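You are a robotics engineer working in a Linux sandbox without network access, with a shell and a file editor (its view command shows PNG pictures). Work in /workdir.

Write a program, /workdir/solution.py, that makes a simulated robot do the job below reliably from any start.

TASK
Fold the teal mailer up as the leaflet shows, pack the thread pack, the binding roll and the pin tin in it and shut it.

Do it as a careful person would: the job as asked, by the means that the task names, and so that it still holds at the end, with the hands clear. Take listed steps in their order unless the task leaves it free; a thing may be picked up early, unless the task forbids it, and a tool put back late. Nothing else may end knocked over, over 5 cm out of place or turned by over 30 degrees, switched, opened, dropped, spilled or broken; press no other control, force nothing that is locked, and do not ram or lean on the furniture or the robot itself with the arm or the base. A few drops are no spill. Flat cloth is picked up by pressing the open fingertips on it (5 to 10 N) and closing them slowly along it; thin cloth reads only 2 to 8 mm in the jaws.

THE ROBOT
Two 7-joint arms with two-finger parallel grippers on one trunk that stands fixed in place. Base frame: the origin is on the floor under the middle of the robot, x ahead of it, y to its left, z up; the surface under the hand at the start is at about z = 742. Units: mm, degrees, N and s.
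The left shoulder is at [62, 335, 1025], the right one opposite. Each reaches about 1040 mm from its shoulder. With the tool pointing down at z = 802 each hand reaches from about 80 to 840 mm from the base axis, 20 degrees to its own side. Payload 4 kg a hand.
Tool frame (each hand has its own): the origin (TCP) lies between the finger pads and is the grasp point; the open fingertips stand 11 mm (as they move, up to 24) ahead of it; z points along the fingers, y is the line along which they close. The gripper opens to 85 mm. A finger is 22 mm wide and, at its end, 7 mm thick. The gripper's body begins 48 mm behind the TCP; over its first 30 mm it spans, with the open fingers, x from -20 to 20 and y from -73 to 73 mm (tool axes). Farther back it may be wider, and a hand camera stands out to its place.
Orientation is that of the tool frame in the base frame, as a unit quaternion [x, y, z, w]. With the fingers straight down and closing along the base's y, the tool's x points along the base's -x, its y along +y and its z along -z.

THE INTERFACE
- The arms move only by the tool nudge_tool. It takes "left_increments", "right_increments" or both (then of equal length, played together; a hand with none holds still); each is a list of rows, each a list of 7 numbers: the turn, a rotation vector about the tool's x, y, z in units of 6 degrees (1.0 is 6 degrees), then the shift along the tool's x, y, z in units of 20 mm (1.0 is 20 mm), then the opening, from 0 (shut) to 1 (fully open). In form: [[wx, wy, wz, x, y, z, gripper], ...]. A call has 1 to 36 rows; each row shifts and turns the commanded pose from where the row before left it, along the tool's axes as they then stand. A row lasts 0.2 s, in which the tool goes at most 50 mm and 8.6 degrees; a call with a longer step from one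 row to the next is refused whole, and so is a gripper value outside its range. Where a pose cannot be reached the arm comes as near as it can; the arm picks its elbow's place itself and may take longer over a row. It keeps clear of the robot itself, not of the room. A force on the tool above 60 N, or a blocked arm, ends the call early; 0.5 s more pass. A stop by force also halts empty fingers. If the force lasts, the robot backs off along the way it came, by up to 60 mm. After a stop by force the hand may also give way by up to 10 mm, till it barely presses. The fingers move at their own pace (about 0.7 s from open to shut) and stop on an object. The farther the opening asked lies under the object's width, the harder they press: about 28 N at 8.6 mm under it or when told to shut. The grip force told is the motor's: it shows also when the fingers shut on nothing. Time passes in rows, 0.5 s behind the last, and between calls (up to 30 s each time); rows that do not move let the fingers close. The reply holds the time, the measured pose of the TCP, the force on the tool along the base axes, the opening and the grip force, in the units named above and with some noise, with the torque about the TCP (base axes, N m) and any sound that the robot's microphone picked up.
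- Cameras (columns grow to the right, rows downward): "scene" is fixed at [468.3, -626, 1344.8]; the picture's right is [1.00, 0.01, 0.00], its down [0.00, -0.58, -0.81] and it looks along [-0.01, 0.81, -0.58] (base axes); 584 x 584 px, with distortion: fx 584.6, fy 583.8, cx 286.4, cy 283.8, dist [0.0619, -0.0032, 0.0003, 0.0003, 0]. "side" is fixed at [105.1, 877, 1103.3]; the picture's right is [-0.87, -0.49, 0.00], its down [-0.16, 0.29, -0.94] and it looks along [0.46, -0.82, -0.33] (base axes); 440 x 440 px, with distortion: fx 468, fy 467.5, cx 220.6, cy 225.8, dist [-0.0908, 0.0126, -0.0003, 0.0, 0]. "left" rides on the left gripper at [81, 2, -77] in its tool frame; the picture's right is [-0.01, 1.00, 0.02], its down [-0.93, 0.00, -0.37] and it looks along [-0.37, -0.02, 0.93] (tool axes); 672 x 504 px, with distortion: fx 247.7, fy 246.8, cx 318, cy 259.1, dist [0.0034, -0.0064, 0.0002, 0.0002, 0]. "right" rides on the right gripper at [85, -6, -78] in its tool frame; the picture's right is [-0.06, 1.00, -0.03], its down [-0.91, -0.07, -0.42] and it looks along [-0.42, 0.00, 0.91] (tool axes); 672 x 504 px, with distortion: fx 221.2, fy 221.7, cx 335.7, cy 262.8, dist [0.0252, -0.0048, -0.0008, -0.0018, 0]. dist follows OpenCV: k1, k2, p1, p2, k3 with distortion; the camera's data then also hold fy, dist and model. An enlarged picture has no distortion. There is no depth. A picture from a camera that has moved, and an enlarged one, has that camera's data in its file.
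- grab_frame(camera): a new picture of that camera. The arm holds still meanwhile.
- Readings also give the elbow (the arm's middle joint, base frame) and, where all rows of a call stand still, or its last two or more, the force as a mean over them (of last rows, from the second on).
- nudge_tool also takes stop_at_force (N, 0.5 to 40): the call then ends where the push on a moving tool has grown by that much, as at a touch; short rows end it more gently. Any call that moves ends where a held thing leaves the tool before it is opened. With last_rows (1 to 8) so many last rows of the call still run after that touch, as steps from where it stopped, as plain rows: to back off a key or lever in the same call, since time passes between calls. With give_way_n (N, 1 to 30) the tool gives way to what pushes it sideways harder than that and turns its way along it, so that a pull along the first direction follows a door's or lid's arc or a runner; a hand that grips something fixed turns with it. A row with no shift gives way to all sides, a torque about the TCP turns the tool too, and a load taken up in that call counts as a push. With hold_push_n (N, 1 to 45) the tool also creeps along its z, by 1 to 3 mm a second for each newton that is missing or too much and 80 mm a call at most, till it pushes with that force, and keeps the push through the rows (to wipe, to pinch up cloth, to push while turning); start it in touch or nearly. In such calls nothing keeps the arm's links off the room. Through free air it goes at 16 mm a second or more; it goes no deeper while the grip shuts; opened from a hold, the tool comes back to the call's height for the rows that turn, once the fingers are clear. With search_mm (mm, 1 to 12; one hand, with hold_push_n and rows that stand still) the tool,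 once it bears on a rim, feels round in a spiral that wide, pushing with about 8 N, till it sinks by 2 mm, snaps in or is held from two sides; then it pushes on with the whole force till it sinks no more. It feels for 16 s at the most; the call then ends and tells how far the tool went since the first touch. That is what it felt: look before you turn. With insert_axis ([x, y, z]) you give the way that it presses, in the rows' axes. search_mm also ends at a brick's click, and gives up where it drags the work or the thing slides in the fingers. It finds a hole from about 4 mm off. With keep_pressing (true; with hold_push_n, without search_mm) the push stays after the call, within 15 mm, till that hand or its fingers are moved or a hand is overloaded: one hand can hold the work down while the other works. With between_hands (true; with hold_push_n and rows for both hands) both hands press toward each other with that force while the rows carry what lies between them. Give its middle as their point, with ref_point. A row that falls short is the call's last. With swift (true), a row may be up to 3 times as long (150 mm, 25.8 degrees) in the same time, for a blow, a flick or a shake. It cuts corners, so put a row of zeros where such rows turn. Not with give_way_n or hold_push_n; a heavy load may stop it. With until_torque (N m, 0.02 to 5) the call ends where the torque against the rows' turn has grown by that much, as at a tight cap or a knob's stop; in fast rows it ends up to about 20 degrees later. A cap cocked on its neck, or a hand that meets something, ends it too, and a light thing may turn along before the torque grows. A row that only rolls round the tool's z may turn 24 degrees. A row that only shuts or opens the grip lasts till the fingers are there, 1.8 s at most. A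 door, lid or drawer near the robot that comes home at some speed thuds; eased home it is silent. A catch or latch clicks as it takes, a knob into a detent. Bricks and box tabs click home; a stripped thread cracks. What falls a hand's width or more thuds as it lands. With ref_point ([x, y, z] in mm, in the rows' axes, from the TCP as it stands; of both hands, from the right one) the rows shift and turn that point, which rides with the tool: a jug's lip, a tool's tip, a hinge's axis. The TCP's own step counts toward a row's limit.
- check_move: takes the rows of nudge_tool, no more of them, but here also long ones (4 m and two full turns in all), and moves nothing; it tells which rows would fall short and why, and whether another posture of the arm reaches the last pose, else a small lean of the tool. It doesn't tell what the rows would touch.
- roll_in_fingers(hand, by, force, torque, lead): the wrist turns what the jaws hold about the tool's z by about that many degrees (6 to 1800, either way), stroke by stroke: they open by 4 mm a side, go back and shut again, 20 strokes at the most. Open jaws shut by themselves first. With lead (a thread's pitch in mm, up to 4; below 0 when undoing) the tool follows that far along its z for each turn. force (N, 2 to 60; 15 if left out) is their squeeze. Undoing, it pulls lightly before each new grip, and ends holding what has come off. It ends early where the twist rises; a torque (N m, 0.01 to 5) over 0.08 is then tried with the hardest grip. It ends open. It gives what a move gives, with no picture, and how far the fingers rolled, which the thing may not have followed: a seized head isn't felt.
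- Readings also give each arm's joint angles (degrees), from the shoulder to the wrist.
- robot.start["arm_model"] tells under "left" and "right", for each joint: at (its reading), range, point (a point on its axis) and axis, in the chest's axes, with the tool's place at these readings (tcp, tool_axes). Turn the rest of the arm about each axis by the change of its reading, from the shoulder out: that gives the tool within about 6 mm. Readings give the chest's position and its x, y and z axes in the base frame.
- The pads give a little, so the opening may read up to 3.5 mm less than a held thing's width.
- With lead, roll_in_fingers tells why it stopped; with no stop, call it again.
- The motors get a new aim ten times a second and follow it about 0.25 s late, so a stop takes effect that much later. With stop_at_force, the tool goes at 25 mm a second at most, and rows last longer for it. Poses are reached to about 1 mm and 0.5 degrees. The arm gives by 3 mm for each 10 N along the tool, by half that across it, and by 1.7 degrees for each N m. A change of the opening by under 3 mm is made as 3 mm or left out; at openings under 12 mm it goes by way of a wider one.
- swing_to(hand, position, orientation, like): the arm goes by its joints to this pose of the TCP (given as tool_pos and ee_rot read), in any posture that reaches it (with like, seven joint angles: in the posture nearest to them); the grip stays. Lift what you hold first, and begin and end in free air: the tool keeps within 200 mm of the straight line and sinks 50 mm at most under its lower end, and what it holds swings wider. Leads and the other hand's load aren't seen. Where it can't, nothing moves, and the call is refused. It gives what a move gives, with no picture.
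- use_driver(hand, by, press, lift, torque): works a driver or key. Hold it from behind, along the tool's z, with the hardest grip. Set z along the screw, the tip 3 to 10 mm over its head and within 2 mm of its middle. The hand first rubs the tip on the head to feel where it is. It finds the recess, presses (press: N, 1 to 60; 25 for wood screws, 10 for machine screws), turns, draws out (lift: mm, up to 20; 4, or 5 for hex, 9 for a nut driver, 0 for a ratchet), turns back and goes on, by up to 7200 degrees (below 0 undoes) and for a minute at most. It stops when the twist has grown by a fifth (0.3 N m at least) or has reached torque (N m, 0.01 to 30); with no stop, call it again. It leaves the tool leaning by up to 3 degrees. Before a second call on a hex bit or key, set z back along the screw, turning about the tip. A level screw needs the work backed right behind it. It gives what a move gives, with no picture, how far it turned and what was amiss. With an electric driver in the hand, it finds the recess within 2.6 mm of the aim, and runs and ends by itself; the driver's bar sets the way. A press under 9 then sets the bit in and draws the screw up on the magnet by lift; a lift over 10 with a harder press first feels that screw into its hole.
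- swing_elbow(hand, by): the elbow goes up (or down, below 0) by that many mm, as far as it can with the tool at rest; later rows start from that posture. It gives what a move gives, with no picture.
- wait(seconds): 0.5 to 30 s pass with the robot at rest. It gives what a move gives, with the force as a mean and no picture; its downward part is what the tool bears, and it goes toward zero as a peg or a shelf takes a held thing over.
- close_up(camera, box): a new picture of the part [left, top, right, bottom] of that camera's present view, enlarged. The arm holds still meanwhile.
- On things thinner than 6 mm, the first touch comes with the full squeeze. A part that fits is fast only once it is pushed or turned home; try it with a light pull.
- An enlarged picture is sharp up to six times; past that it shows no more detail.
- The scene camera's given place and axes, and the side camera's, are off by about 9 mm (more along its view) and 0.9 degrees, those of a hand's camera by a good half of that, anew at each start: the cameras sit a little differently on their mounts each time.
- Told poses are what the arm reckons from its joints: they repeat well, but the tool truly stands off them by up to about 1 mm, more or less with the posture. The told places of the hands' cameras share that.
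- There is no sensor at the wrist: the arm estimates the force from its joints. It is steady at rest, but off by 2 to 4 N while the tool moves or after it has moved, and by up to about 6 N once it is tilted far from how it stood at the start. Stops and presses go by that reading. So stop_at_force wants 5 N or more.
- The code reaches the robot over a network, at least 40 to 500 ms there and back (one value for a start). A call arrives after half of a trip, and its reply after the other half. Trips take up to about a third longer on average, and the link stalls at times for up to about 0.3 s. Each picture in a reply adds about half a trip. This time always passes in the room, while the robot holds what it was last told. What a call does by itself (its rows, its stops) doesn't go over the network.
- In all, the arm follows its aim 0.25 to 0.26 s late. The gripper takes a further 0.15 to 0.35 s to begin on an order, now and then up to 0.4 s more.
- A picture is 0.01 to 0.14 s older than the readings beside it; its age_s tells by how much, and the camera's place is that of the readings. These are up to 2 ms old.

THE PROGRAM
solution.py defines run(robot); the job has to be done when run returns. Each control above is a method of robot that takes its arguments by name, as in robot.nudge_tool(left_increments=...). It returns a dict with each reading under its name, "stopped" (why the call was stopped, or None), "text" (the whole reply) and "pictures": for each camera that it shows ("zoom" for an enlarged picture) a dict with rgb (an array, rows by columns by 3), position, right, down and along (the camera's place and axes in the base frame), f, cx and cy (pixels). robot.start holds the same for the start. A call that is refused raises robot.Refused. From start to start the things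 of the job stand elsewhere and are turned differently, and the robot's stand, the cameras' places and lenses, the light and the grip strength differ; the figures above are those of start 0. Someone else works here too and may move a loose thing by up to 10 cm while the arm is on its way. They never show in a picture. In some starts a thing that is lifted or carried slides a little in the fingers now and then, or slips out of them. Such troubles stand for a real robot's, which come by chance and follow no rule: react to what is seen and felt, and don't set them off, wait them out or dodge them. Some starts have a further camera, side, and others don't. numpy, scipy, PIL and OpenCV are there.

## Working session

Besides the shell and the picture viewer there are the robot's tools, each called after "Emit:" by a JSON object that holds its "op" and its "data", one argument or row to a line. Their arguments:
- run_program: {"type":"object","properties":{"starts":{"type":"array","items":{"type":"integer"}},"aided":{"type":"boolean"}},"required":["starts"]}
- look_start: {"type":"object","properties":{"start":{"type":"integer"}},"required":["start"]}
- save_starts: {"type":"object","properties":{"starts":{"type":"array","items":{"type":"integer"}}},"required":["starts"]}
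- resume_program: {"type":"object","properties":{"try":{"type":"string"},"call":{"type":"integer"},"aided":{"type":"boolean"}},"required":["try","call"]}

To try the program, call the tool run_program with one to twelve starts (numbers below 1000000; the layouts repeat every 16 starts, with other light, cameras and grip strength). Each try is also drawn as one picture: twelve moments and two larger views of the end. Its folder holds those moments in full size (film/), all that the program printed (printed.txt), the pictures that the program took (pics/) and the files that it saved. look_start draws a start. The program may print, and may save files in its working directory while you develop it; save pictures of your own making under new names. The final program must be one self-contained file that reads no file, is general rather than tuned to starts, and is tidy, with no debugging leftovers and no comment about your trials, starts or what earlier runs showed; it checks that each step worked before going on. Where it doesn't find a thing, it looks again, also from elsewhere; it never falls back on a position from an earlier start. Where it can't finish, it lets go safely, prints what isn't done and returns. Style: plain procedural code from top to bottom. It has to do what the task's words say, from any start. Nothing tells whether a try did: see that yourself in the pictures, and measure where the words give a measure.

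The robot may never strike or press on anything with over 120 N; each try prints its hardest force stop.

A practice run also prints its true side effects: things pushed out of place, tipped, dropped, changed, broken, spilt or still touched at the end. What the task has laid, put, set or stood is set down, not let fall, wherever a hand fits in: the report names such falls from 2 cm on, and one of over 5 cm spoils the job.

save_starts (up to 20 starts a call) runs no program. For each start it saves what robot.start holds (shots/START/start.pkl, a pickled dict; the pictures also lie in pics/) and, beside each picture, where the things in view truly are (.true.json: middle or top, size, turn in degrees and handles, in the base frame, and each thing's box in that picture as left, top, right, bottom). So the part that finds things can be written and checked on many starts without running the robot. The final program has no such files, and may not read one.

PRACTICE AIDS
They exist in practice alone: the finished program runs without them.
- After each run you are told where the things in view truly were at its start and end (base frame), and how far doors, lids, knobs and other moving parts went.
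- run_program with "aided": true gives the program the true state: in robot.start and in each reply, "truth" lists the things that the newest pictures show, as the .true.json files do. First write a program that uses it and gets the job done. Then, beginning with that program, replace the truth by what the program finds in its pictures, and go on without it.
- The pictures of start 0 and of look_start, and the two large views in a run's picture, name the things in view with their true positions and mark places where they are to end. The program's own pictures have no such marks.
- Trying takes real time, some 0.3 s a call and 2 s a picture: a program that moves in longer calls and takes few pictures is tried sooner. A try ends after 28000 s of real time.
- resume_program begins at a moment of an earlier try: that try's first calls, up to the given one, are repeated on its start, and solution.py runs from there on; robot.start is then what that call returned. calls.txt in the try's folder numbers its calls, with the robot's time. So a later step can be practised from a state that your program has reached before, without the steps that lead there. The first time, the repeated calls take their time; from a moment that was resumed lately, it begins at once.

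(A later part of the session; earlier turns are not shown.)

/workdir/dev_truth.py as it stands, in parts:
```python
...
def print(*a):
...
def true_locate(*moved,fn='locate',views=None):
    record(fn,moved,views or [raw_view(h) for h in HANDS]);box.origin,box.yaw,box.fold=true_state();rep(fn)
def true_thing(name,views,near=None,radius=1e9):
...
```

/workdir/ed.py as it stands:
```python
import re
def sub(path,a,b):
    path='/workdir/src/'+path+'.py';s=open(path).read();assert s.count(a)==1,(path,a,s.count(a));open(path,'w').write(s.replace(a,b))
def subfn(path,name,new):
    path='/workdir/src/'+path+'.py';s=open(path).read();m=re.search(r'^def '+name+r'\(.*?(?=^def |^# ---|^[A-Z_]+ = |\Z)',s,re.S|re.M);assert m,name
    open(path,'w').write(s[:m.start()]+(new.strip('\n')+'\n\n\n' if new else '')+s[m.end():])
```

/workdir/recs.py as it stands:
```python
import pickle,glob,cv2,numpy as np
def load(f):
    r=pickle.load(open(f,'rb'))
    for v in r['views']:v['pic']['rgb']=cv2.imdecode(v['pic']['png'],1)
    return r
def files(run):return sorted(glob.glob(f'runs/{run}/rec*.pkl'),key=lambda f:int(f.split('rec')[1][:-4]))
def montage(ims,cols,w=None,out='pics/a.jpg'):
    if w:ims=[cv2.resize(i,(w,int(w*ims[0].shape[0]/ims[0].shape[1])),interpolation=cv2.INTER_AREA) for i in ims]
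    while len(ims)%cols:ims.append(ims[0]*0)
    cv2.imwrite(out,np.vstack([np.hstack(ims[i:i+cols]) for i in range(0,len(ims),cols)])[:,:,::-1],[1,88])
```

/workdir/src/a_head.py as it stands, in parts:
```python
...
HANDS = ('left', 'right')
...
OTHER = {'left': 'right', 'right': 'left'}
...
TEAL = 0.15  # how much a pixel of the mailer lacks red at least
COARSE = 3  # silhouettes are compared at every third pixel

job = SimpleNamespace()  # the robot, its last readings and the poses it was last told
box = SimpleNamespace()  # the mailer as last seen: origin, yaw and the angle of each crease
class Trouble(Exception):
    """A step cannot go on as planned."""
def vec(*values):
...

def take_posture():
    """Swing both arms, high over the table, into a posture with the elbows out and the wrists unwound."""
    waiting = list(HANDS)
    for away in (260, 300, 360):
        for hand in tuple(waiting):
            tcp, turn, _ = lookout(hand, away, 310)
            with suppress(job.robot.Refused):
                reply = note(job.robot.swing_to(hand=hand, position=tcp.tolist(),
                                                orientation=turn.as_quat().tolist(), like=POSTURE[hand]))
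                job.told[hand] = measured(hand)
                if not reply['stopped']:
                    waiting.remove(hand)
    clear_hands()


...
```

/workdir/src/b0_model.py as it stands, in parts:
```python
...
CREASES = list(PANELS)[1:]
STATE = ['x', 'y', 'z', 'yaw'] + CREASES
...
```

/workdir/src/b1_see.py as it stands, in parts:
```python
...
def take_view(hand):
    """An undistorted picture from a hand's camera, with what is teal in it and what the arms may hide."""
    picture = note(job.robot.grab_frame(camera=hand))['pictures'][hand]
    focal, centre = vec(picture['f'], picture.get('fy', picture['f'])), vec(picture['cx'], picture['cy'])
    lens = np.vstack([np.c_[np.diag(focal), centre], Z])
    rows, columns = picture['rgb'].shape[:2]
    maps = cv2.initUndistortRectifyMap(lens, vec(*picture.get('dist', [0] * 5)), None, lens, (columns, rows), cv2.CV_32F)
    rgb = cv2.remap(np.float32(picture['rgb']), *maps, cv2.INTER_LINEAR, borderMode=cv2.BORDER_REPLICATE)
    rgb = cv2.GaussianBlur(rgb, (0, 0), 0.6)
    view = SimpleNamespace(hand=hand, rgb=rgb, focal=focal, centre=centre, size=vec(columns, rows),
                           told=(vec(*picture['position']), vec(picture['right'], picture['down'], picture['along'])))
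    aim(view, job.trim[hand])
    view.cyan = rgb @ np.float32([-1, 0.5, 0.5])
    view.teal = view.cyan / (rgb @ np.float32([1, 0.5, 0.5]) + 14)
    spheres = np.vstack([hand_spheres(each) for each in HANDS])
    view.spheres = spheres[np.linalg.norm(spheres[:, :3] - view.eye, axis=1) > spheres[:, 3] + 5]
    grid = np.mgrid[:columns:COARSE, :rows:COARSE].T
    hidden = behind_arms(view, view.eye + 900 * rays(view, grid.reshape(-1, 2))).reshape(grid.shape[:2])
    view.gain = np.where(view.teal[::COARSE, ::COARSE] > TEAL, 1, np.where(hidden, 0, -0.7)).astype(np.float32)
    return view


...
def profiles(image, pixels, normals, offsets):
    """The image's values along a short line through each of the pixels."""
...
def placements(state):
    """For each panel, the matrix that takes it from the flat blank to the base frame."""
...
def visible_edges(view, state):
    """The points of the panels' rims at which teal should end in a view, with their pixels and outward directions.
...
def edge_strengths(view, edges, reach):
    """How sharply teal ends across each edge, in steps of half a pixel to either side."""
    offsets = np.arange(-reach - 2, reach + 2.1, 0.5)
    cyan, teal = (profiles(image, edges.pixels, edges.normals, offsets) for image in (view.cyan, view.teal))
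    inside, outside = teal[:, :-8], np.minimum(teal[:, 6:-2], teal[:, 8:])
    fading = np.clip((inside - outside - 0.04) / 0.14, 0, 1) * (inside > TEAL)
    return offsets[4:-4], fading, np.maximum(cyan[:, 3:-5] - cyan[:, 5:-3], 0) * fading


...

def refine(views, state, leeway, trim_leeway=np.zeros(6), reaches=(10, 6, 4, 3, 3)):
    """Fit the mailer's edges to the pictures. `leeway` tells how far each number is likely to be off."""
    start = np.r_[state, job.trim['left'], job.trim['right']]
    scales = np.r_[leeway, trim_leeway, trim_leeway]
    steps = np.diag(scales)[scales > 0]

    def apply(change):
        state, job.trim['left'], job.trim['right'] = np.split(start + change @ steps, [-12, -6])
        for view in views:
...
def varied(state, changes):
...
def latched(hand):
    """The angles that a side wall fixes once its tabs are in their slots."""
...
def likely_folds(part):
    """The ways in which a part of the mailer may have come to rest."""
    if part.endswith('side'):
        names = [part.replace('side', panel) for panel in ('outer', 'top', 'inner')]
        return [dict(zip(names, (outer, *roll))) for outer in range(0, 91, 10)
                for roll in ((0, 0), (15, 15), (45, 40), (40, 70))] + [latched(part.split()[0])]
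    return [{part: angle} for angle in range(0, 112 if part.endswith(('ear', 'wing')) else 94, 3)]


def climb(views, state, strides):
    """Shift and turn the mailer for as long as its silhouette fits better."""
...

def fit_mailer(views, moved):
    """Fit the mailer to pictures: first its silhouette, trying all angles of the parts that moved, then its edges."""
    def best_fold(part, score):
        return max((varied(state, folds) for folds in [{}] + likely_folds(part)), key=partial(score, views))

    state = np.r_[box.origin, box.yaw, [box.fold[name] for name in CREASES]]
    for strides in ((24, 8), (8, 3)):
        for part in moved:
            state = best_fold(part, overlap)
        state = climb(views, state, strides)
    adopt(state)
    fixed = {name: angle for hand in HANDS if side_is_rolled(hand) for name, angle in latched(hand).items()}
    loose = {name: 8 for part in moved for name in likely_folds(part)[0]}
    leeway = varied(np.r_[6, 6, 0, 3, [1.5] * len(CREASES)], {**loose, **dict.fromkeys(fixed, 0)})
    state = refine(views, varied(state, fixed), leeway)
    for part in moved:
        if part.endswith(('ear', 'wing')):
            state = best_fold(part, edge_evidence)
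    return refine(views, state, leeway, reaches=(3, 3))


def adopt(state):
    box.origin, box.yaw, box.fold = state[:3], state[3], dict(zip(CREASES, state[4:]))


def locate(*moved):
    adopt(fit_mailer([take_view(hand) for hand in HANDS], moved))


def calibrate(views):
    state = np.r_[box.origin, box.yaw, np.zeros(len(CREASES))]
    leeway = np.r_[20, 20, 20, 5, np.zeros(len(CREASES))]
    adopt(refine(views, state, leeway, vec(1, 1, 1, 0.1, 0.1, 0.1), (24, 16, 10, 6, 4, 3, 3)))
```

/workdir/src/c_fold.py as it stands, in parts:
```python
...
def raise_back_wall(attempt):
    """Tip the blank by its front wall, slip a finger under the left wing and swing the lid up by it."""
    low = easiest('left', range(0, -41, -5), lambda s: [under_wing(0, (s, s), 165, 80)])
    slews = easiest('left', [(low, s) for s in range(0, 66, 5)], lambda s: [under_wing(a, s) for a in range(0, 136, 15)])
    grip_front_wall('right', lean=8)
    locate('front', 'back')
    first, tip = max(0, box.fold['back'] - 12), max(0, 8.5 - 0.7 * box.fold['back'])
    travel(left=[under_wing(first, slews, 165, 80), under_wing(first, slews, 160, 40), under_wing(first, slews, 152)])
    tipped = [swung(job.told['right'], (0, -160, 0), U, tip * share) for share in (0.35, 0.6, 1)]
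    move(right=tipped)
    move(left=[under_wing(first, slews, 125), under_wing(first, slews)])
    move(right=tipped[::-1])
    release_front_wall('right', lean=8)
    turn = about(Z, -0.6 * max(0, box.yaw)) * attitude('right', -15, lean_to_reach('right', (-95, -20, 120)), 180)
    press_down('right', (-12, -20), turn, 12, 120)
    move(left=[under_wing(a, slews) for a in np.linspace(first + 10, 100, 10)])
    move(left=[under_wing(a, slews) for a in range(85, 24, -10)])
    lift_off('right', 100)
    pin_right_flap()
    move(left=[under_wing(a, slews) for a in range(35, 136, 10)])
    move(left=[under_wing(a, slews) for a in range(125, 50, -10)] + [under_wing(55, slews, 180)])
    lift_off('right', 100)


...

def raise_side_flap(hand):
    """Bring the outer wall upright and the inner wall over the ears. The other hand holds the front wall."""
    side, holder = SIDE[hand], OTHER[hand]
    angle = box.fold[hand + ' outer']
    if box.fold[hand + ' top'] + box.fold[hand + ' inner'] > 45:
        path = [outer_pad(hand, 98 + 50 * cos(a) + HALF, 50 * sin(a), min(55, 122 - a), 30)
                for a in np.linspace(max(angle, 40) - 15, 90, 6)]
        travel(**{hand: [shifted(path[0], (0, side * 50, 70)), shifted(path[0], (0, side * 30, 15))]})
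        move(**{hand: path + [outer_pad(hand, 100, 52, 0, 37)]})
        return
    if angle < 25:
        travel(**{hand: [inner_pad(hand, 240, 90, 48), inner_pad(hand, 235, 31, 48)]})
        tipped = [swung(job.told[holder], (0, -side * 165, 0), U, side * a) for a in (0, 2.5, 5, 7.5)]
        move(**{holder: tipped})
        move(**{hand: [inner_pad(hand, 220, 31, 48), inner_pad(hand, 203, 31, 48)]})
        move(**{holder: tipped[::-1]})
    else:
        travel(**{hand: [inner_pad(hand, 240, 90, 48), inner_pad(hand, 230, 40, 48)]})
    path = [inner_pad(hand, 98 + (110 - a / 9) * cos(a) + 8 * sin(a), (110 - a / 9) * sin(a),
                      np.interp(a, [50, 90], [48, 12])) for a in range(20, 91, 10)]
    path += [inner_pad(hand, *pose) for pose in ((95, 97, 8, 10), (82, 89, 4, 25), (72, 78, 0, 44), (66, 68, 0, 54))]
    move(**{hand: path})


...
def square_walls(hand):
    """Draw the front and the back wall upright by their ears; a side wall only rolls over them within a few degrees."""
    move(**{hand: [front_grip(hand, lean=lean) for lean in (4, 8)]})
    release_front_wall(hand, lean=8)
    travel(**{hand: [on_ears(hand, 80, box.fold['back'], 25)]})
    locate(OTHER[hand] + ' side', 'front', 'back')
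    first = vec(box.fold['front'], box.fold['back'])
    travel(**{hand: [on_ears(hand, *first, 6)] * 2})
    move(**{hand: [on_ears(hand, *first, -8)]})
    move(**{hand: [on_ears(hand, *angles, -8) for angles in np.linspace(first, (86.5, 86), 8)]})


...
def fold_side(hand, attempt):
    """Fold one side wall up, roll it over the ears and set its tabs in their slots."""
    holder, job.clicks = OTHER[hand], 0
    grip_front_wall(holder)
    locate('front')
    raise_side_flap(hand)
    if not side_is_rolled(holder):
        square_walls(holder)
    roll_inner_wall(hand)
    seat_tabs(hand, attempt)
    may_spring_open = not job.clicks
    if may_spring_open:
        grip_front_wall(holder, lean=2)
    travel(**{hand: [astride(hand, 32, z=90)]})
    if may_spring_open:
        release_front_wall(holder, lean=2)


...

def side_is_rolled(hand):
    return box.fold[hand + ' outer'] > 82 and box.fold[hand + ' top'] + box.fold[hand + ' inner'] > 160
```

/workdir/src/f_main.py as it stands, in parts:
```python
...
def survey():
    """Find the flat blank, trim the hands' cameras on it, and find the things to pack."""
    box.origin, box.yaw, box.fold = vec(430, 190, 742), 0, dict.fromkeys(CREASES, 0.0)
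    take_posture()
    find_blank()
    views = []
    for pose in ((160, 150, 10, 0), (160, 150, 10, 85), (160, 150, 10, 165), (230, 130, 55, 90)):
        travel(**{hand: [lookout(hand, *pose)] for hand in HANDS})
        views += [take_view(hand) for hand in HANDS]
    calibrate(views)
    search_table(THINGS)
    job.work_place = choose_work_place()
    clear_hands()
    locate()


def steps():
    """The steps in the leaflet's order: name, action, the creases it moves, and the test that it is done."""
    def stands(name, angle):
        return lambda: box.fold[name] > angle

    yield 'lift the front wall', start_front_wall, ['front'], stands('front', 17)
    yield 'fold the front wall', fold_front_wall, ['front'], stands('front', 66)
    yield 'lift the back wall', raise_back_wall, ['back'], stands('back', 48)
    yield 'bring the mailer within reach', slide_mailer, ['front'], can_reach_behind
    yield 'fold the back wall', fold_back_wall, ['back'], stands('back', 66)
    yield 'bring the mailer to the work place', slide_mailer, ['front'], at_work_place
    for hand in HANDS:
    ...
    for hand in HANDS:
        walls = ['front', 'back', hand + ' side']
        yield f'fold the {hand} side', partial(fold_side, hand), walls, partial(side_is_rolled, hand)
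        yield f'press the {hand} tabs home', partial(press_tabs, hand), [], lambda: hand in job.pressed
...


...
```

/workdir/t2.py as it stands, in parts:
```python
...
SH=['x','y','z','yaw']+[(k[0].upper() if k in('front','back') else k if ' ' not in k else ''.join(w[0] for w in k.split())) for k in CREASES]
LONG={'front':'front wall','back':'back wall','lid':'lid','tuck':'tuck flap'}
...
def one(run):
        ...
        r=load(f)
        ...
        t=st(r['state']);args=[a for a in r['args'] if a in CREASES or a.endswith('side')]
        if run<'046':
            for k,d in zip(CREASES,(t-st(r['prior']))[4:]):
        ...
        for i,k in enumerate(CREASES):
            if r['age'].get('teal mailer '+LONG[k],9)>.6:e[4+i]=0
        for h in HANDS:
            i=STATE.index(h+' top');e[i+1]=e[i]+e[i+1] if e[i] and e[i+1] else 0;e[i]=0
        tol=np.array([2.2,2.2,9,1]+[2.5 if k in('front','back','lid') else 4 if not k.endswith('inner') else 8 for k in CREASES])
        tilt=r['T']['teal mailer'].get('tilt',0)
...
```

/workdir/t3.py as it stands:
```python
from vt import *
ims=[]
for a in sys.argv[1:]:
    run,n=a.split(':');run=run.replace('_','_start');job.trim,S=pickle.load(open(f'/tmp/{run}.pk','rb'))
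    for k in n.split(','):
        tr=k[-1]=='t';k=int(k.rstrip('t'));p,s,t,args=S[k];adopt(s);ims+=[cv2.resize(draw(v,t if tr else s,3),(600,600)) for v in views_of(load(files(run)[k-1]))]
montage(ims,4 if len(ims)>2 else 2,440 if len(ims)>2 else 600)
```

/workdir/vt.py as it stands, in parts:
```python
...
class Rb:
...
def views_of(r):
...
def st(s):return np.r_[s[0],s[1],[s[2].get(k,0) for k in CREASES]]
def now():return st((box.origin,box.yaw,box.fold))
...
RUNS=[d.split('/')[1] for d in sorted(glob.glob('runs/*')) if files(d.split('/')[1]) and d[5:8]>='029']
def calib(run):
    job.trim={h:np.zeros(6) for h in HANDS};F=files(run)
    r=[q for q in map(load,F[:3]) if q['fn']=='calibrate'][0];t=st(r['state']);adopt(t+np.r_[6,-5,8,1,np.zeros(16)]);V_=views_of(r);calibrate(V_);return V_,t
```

View /workdir/pics/a.jpg

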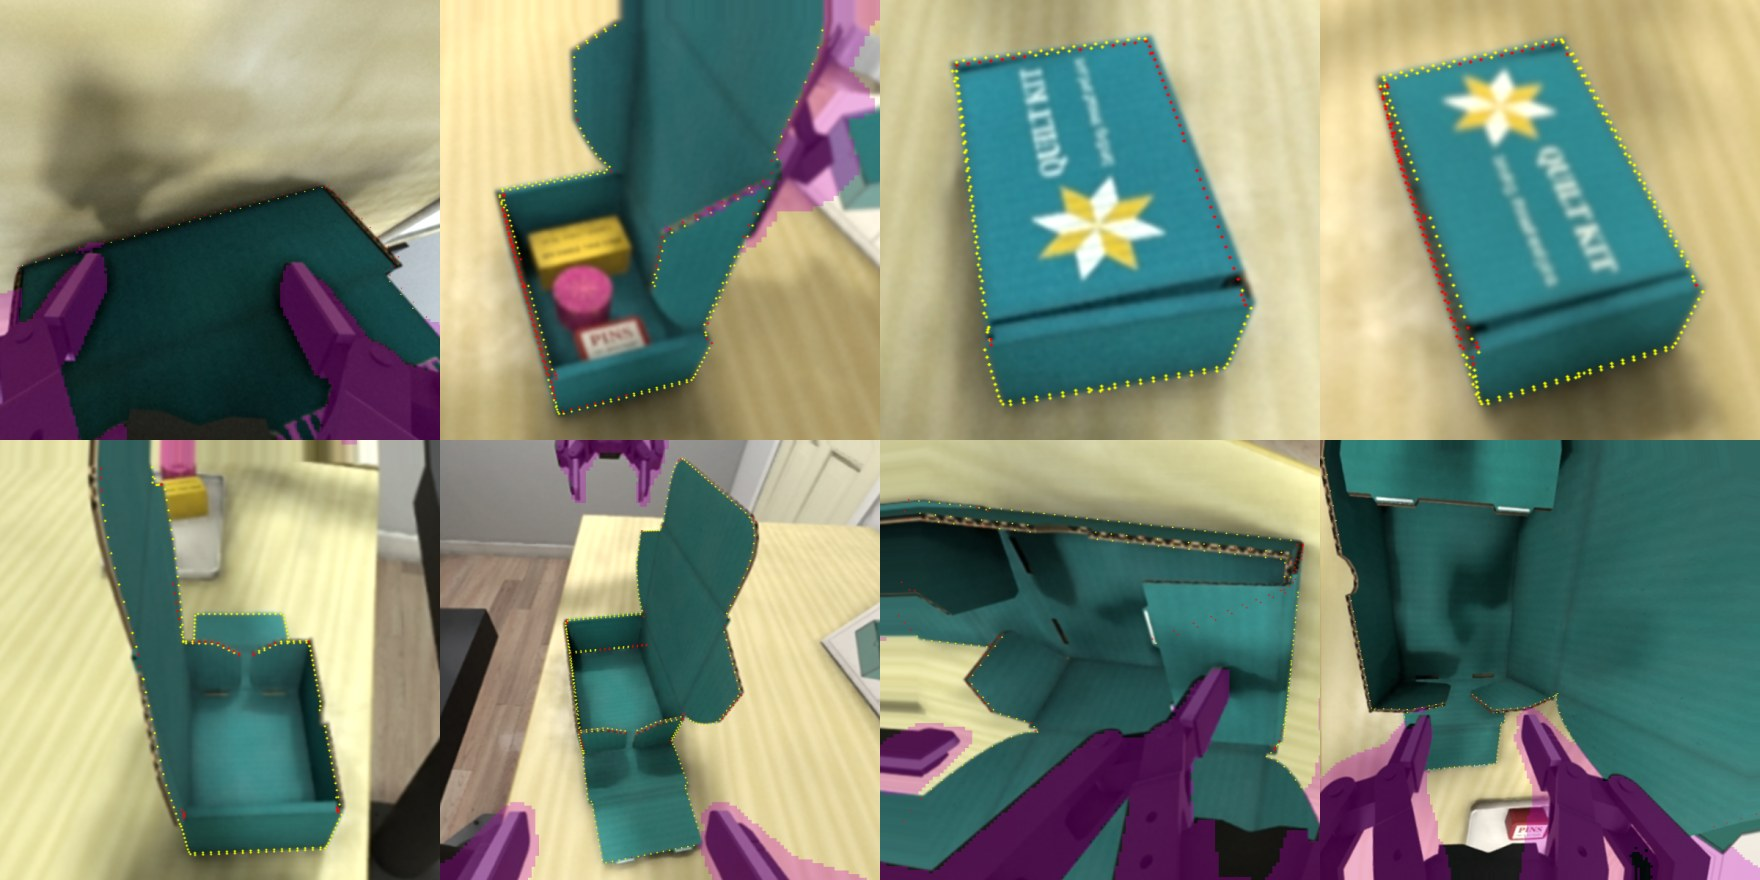

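```bash
cd /workdir && python3 - <<'E'
from t2 import *
import collections
A=collections.defaultdict(list)
for run in RUNS:
    for f in files(run):
        r=pickle.load(open(f,'rb'));s=st(r['state']);adopt(s)
        if r['T']['teal mailer'].get('tilt',0)>0.3 or r['age']['teal mailer']:continue
        fr=placements(s)
        for i,k in enumerate(CREASES,1):
            n='teal mailer '+LONG[k];t=r['T'].get(n)
            if t and r['age'][n]==0 and 'centre' in t:
                A[k.replace('left ','').replace('right ','') if 'right' not in k else k,int(round(t['now']/90))*90,int(round(s[5]/90))].append((np.linalg.inv(fr[i])@np.r_[t['centre'],1])[:3])
for k in sorted(A):
    if 'right' not in k[0] and len(A[k])>8:print(k,len(A[k]),np.median(A[k],0))
print(r['T']['teal mailer front wall'] if 'teal mailer front wall' in r['T'] else '',r['T']['teal mailer'])
E
```

```text
('back', 0, 0) 236 [88.6  0.1  0.6]
('back', 90, 1) 211 [88.9  0.   0.1]
('back ear', 0, 0) 374 [ 87.3 121.2   0.6]
('back ear', 0, 1) 84 [ 87.6 121.1   0.3]
('back ear', 90, 1) 319 [ 87.6 120.8  -0.3]
('front', 0, 0) 203 [-88.4  -0.1   0.6]
('front', 90, 0) 29 [-88.8   0.1   0.1]
('front', 90, 1) 185 [-88.6   0.2  -0. ]
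('front ear', 0, 0) 308 [-87.2 121.    0.6]
('front ear', 0, 1) 77 [-87.8 121.    0.1]
('front ear', 90, 1) 299 [-87.6 120.8  -0.4]
('inner', 0, 0) 321 [  0.1 193.1   0.6]
('inner', 0, 1) 291 [ -0.1 193.2   0.5]
('inner', 90, 1) 149 [  0.2 192.2   0.3]
('lid', 0, 0) 176 [175.5   0.3   0.6]
('lid', 0, 1) 176 [175.7  -0.   -0. ]
('outer', 0, 0) 414 [  0.  128.1   0.6]
('outer', 0, 1) 232 [  0.1 128.1   0.6]
('outer', 90, 1) 143 [ -0.2 127.7  -0.3]
('top', 0, 0) 314 [ -0.1 160.7   0.6]
('top', 0, 1) 260 [  0.  161.    0.6]
('top', 90, 1) 152 [  0.  160.1  -0.2]
('tuck', 0, 0) 30 [258.6   0.5   0.6]
('tuck', 0, 1) 97 [258.7   0.1   0. ]
('wing', 0, 0) 207 [176.5 108.9   0.6]
('wing', 0, 1) 384 [176.7 108.7  -0.1]
('wing', 90, 1) 43 [176.9 108.4   0.1]
{'now': np.float64(89.44174474245459)} {'name': 'teal mailer', 'centre': [436.0, 218.0, 751.0], 'size': [196.0, 118.0, 3.0], 'yaw': -77.0, 'tilt': 0, 'foot_top_z': [750.0, 753.0]}
```

```bash
cd /workdir && python3 - <<'E'
from ed import *
sub('b1_see',"""for outer in range(0, 91, 10)
                for roll in ((0, 0), (15, 15), (45, 40), (40, 70))]""","""for outer in range(0, 71, 10)
                for roll in ((0, 0), (15, 15), (25, 40), (40, 70))]""")
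sub('c_fold',"""    locate(OTHER[hand] + ' side', 'front', 'back')
    first = vec(""","""    locate('front', 'back')
    first = vec(""")
sub('c_fold',"""    raise_side_flap(hand)
    if not""","""    raise_side_flap(hand)
    box.fold.update({hand + ' outer': 90, hand + ' top': 40, hand + ' inner': 45})
    if not""")
sub('b1_see',"""for folds in [{}] + likely_folds(part)), key""","""for folds in likely_folds(part)), key""")
E
python3 - <<'E'
s=open('/workdir/t2.py').read()
s=s.replace("""        if run<'046':""","""        if r['stage'].startswith('fold_side') and list(r['args'])==['front','back']:
            h=r['stage'].split()[1];box.fold.update({h+' outer':90,h+' top':40,h+' inner':45})
        elif run<'045':""")
s=s.replace("tol=np.array([2.2,2.2,9,1]","tol=np.array([3,3,9,1.2]").replace("else 4 if","else 5.5 if")
s+='''    import collections;A=collections.defaultdict(list)
    for o in O:A[o[2].split(' ')[0].replace('fold_','')].append(o[3][[0,1,3]])
    print({k:(np.mean(v,0).round(1).tolist()) for k,v in A.items()})
'''
open('/workdir/t2.py','w').write(s)
E
time python3 t2.py '045|036|035|031|029'
```

```text
029_11 30 side right ri71+9.9  
029_11 31 side right ri70+8.7  
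029_11 32 side right ri71+22.3  
029_11 33 side right ri70+22.5  
029_11 34 side right ri71+27.9  
029_2 30 side right ri71+28.9  
029_8 13 start_front_wa lid0-2.7  
031_29 24 side right ri68+18.2  
031_29 25 side right ri68+17.7  
031_32 26 side right ri64+15.6  
031_32 27 side right ri64+12.5  
031_32 28 side right ri69+19.8  
031_32 29 side right ri69+19.9  
031_32 30 side right ri69+19.1  
031_32 31 side right ri69+19.4  
031_46 15 slide_mailer lid1-3.4  
031_53 12 raise_back_wal F71+17.0 tilt13 
031_53 13 raise_back_wal F70+5.0 tilt12 
031_53 14 raise_back_wal F70+2.6 tilt13 
035_27 22 side right ri68+13.1  
035_27 23 side right ri68+10.2  
035_27 24 side right rfe81+6.3  
035_27 26 side right ri70+18.0  
035_27 28 side right ri70+18.3  
035_38 22 side right x-12.7 y-12.0 yaw+6.7 F145-41.6 lw6+6.1 ri65-53.0 tilt71 
035_38 23 side right x-43.5 y-7.0 F74+46.9 ro51+24.9 ri64+8.5 tilt75 
035_38 24 side right x-31.5 y-11.1 F74+23.5 ro51-19.1 ri64-70.0 tilt65 
035_38 25 side right x-26.0 y-8.3 F115-28.2 lfe78+6.9 ro51+10.6 ri64-92.6 tilt58 
035_53 28 side right x-39.3 y-6.1 F75+17.6 lfe83+7.6 lo1-5.5 ro52+16.1 ri70-98.2 tilt72 
035_53 29 side right x-43.7 y-14.9 F76+51.5 ro52+12.6 ri69-103.4 tilt77 
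035_53 30 side right x-38.6 y-24.8 F76+35.2 ro52+21.5 ri69-29.3 tilt77 
035_53 31 side right x-71.9 y+53.2 yaw-42.3 F59-20.2 B62+24.9 ri69-22.6 tilt62 
035_62 22 side right ri95-76.1  
036_109 22 side right ri101-102.4  
036_109 47 wing left x+3.1  
036_109 48 tuck x+3.6  
036_109 50 shut_lid x+3.1 lid23+2.7  
036_109 54 shut_lid x+3.2  
036_127 23 side right lfe87+5.5  
036_127 25 side right lfe87+5.8  
045_106 24 side left lbe98-15.2  
045_112 22 side left lbe98-14.4  
045_112 23 side left lbe90-6.6 li98-70.2  
045_97 26 side left lbe98-14.4  
613 bad 44 time 0.59 rms {'x': 1.5, 'y': 1.2, 'z': 0.0, 'yaw': 0.5, 'F': 1.4, 'B': 0.7, 'lid': 0.6, 'tuck': 0.3, 'lfe': 1.3, 'lbe': 1.3, 'lo': 1.0, 'lt': 0.0, 'li': 1.6, 'lw': 0.8, 'rfe': 1.0, 'rbe': 0.7, 'ro': 1.2, 'rt': 0.0, 'ri': 2.5, 'rw': 0.5}
lowq []
{'': [0.1, -0.1, 0.0], 'start_front_wall': [0.1, 0.0, 0.0], 'front_wall': [0.2, -0.0, 0.0], 'raise_back_wall': [0.2, -0.2, -0.0], 'back_wall': [0.2, -0.2, 0.0], 'slide_mailer': [0.4, -0.2, 0.1], 'ears': [0.4, -0.2, 0.0], 'side': [-2.1, -0.3, -0.3], 'pack': [1.7, 0.9, -0.2], 'wing': [1.8, 0.7, -0.1], 'tuck': [1.4, 0.7, -0.4], 'shut_lid': [0.5, 0.5, -0.1], 'press_lid': [0.9, 0.6, -0.3], 'press_tabs': [0.7, 0.5, -0.1]}
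real	3m40.955s
user	5m38.508s
sys	1m14.273s
```

```bash
cd /workdir && python3 t3.py 045_112:23 035_62:22 036_109:39,47
```

```text
(no output)
```

View /workdir/pics/a.jpg

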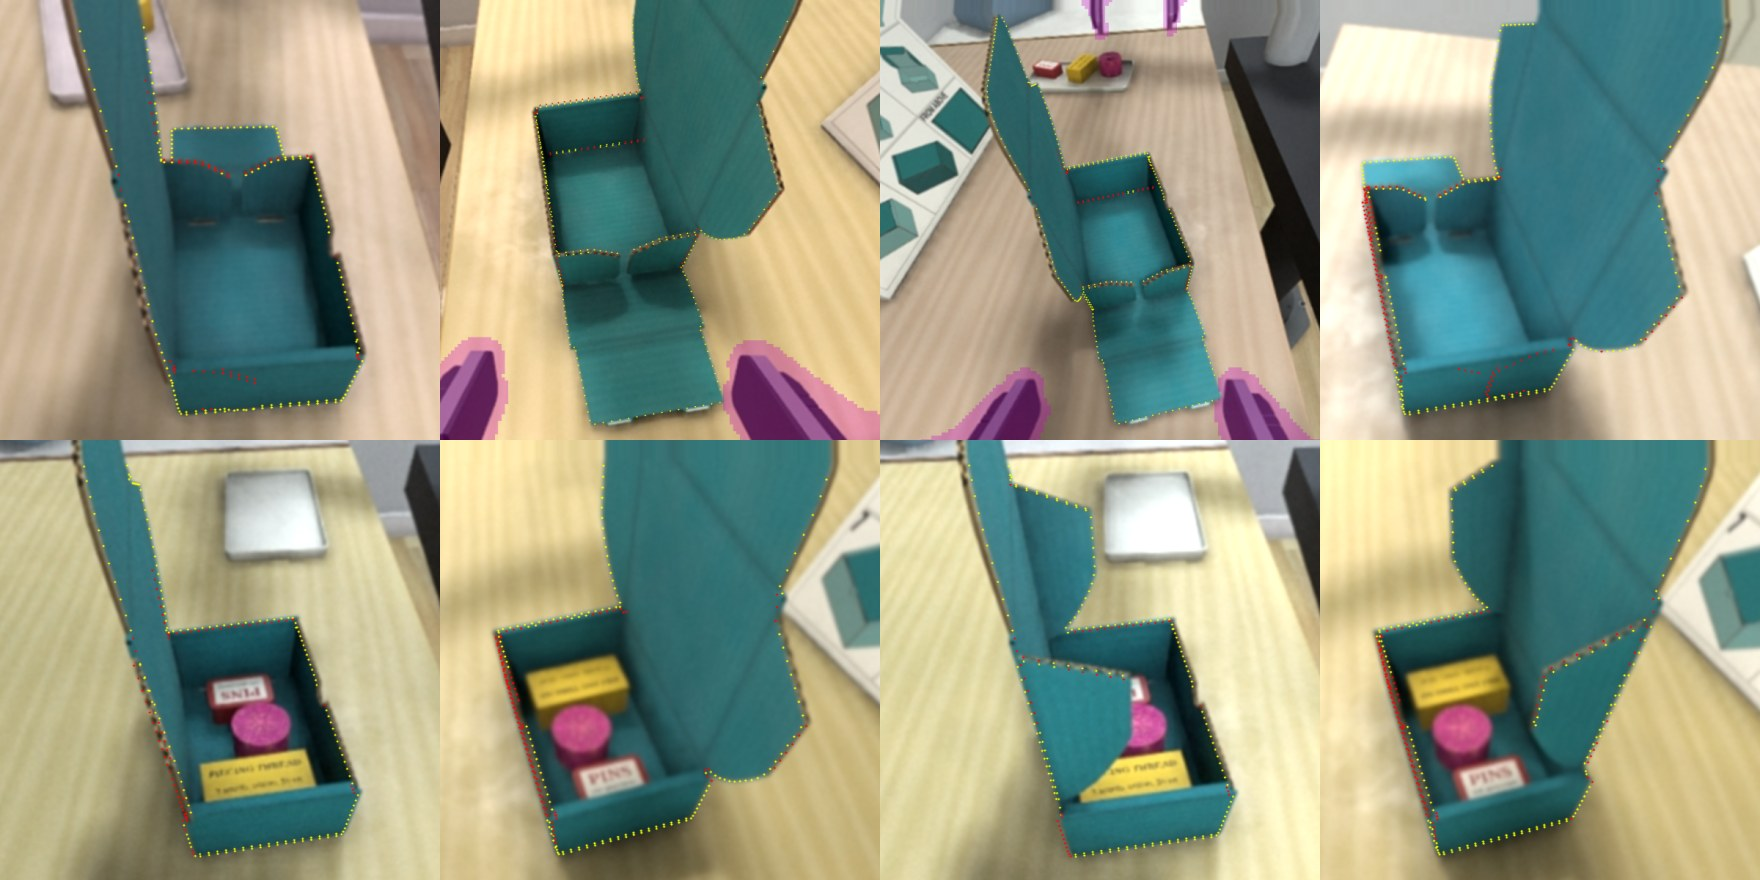

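```bash
cd /workdir && python3 - <<'E'
from ed import *
subfn('b1_see','fit_mailer','''def fit_mailer(views, moved):
    """Fit the mailer to pictures: first its silhouette, trying all angles of the parts that moved, then its edges."""
    def best_fold(part, score):
        return max((varied(state, folds) for folds in likely_folds(part)), key=partial(score, views))

    def refined(reaches):
        fixed = {name: angle for hand in box.rolled for name, angle in latched(hand).items()}
        loose = {name: 8 for part in moved for name in likely_folds(part)[0]}
        leeway = varied(np.r_[6, 6, 0, 3, [1.5] * len(CREASES)], {**loose, **dict.fromkeys(fixed, 0)})
        return refine(views, varied(state, fixed), leeway, reaches)

    sides = {hand for hand in HANDS if hand + ' side' in moved}
    box.rolled -= sides
    state = box_state()
    for strides in ((24, 8), (8, 3)):
        for part in moved:
            state = best_fold(part, overlap)
        state = climb(views, state, strides)
    state = refined((10, 6, 4, 3))
    box.rolled |= {hand for hand in sides if state[STATE.index(hand + ' outer')] > 78}  # else it would spring back
    for part in moved:
        if part.endswith(('ear', 'wing')):
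            state = best_fold(part, edge_evidence)
    return refined((4, 3, 3))


def box_state():
    return np.r_[box.origin, box.yaw, [box.fold[name] for name in CREASES]]
''')
sub('b1_see',"def refine(views, state, leeway, trim_leeway=np.zeros(6), reaches=(10, 6, 4, 3, 3)):","def refine(views, state, leeway, reaches, trim_leeway=(0,) * 6):")
sub('b1_see',"vec(1, 1, 1, 0.1, 0.1, 0.1), (24, 16, 10, 6, 4, 3, 3))","(24, 16, 10, 6, 4, 3, 3), (1, 1, 1, 0.1, 0.1, 0.1))")
s=open('src/c_fold.py').read();i=s.index('def side_is_rolled');s=s[:i]
s=s.replace("if not side_is_rolled(holder):","if holder not in box.rolled:");open('src/c_fold.py','w').write(s)
sub('f_main',"partial(side_is_rolled, hand)","lambda: hand in box.rolled")
sub('f_main',"    take_posture()\n    find_blank()","    box.rolled = set()\n    take_posture()\n    find_blank()")
E
sed -i 's/    job.trim={h:np.zeros(6) for h in HANDS};F=files(run)/    box.rolled=set();job.trim={h:np.zeros(6) for h in HANDS};F=files(run)/' vt.py
sed -i "s/box.origin,box.yaw,box.fold=true_state()/box.origin,box.yaw,box.fold=true_state();box.rolled={h for h in HANDS if box.fold[h+' outer']>82 and box.fold[h+' top']+box.fold[h+' inner']>160}/" dev_truth.py
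cat > t4.py <<'E'
from vt import *
import vt
W={'base':(-1,.5,.5),'red':(-1,.25,.25),'red2':(-1,.1,.1),'cy':(-1,.7,.7)}
for run in ['035_start62','036_start109','045_start97','045_start106','045_start112']:
    job.trim,S=pickle.load(open(f'/tmp/{run}.pk','rb'));F=files(run);o=[]
    ns=[n for n in S if load(F[n-1])['stage'].startswith(('pack','fold_wing','fold_tuck'))][::2];n0=min(S)
    RV={n:views_of(load(F[n-1])) for n in [n0]+ns}
    for k,w in W.items():
        E=[]
        for n,V_ in RV.items():
            p,s,t,args=S[n];adopt(s);box.rolled=set(HANDS) if n>n0 else set()
            for v in V_:v.cyan=v.rgb@np.float32(w)
            E.append((fit_mailer(V_,[])-t)[[0,1,3]])
        o.append(f'{k} {E[0][:2]}{np.mean(E[1:],0)[:2]}')
    print(run,*o)
E
python3 t4.py
```

```text
035_start62 base [-0.6 -0.6][1.  0.3] red [-0.7 -0.5][0.7 0.1] red2 [-0.7 -0.5][0.6 0.1] cy [-0.4 -0.6][1.6 0.5]
036_start109 base [ 1.2 -0.1][2.2 0.5] red [1.2 0. ][1.9 0.4] red2 [1.1 0.1][1.8 0.4] cy [ 1.2 -0.2][3.  0.8]
045_start97 base [0.6 0.1][2.2 0.9] red [ 0.7 -0.1][2.  0.8] red2 [ 0.7 -0.1][1.9 0.8] cy [0.6 0.1][2.8 1.4]
045_start106 base [0.7 0.3][1.4 0.6] red [0.6 0.2][1.  0.5] red2 [0.6 0.2][1.  0.5] cy [0.8 0.5][2.4 0.8]
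045_start112 base [0.5 0.8][1.4 0.9] red [0.6 0.7][1.2 0.9] red2 [0.6 0.7][1.1 0.8] cy [0.5 0.8][2.3 0.9]
```

```bash
cd /workdir && python3 - <<'E'
from ed import *
sub('b1_see',"""    view.cyan = rgb @ np.float32([-1, 0.5, 0.5])
    view.teal = view.cyan / (rgb @ np.float32([1, 0.5, 0.5]) + 14)
""","""    view.red = rgb @ np.float32([1, -0.2, -0.2])
    view.teal = rgb @ np.float32([-1, 0.5, 0.5]) / (rgb @ np.float32([1, 0.5, 0.5]) + 14)
""")
sub('b1_see',"cyan, teal = (profiles(image, edges.pixels, edges.normals, offsets) for image in (view.cyan, view.teal))","red, teal = (profiles(image, edges.pixels, edges.normals, offsets) for image in (view.red, view.teal))")
sub('b1_see',"np.maximum(cyan[:, 3:-5] - cyan[:, 5:-3], 0)","np.maximum(red[:, 5:-3] - red[:, 3:-5], 0)")
subfn('b1_see','edge_evidence','''def edges_seen(views, state, reach):
    """For each point of an edge that should show, how clearly it does."""
    return np.concatenate([edge_strengths(view, visible_edges(view, state), reach)[1].max(axis=1) for view in views])


def edge_evidence(views, state):
    return np.sum(edges_seen(views, state, 0.5) - 0.25)


def fit_quality(views, state):
    seen = edges_seen(views, state, 2)
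    return seen.sum() / (len(seen) + 20)
''')
sub('b1_see',"def calibrate(views):","""def find_blank():
    \"\"\"Find the flat blank, wherever it lies between the hands.\"\"\"
    for y in (190, 60, 300, -80):
        box.origin, box.yaw = vec(430, y, 742), 0
        take_posture()
        views = [take_view(hand) for hand in HANDS]
        guesses = [varied(box_state(), {'x': x, 'y': y + aside, 'yaw': yaw})
                   for x in range(300, 601, 60) for aside in range(-180, 181, 60) for yaw in (-45, -15, 15, 45)]
        state = climb(views, max(guesses, key=partial(overlap, views)), (24, 8, 3))
        state = refine(views, state, np.r_[20, 20, 20, 5, np.zeros(len(CREASES))], (20, 12, 8, 5, 3), TRIM_LEEWAY)
        if fit_quality(views, state) > 0.6:
            return adopt(state)
        job.trim = {hand: np.zeros(6) for hand in HANDS}
    raise Trouble('the flat mailer is not to be seen')


def calibrate(views):""")
sub('b1_see',"(1, 1, 1, 0.1, 0.1, 0.1))","TRIM_LEEWAY)")
sub('a_head',"COARSE = 3","TRIM_LEEWAY = (1, 1, 1, 0.1, 0.1, 0.1)  # how readily a fit shifts and turns a hand's camera\nCOARSE = 3")
sub('f_main',"""    box.origin, box.yaw, box.fold = vec(430, 190, 742), 0, dict.fromkeys(CREASES, 0.0)
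    box.rolled = set()
    take_posture()
""","""    box.fold, box.rolled = dict.fromkeys(CREASES, 0.0), set()
""")
E
cat >> t2.py <<'E'
    for st_,ks in (('fold_ears left',['lfe','lbe']),('fold_ears right',['rfe','rbe']),('fold_wing right',['rw']),('fold_wing left',['lw']),('fold_tuck',['tuck','lid'])):
        print(st_,{k:np.percentile([o[3][SH.index(k)] for o in O if o[2]==st_ and o[5][SH.index(k)]>20 and o[3][SH.index(k)]] or [0],[0,20,50,80,100]).round(1).tolist() for k in ks})
    print('q',np.percentile([o[8] for o in O if o[7]<3],[0,1,5,50]))
E
sed -i "s/else 8 for k in CREASES/else 30 for k in CREASES/" t2.py
python3 - <<'E'
from vt import *
import vt
vt.take_posture=lambda:None
E=[]
for run in RUNS:
    r=load(files(run)[0]);t=st(r['state']);box.fold=dict.fromkeys(CREASES,0.);job.trim={h:np.zeros(6) for h in HANDS}
    Rb.grab_frame=lambda s,camera:dict(r['views'][camera=='right']['st'],text='',pictures={camera:r['views'][camera=='right']['pic']})
    t0=time.time();find_blank();E.append((now()-t)[:4])
print(np.abs(E).max(0),time.time()-t0)
E
python3 t2.py '045|036|035|031|029' | cut -c1-420
```

```text
[ 5.   6.7 11.   0.8] 0.4532155990600586Traceback (most recent call last):
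  File "/workdir/t2.py", line 33, in <module>
    if bad.any():print(run,n,stage.replace('fold_','')[:14],*[f'{SH[i]}{"" if i<4 else round(t[i])}{e[i]:+.1f}' for i in np.flatnonzero(bad)],f'tilt{tilt}'*(tilt>1),f'q{q:.2f}'*(q>0))
                                                                                                                                                                     ~~~~~~~~~~~^^~~~~
TypeError: can't multiply sequence by non-int of type 'numpy.bool'
```

```bash
cd /workdir && sed -i "s/f'q{q:.2f}'\*(q>0)/f'q{q:.2f}'/" t2.py && (python3 t2.py '045|036|035|031|029' > t2.out 2>&1 &) ; python3 - <<'E'
from recs import *
ims=[]
for run,ns in (('045_start97',(32,33,34,49)),('045_start106',(36,37,41)),('045_start112',(28,41))):
  F=files(run)
  for i in ns:
    r=load(F[i-1])
    for v in r['views']:
        im=v['pic']['rgb'].copy();cv2.putText(im,f"{run[9:]} {i} {r['fn']} {r['stage'][5:]}",(5,25),0,.9,(255,255,0),2);ims.append(im)
montage(ims,4,440)
E
```

```text
(no output)
```

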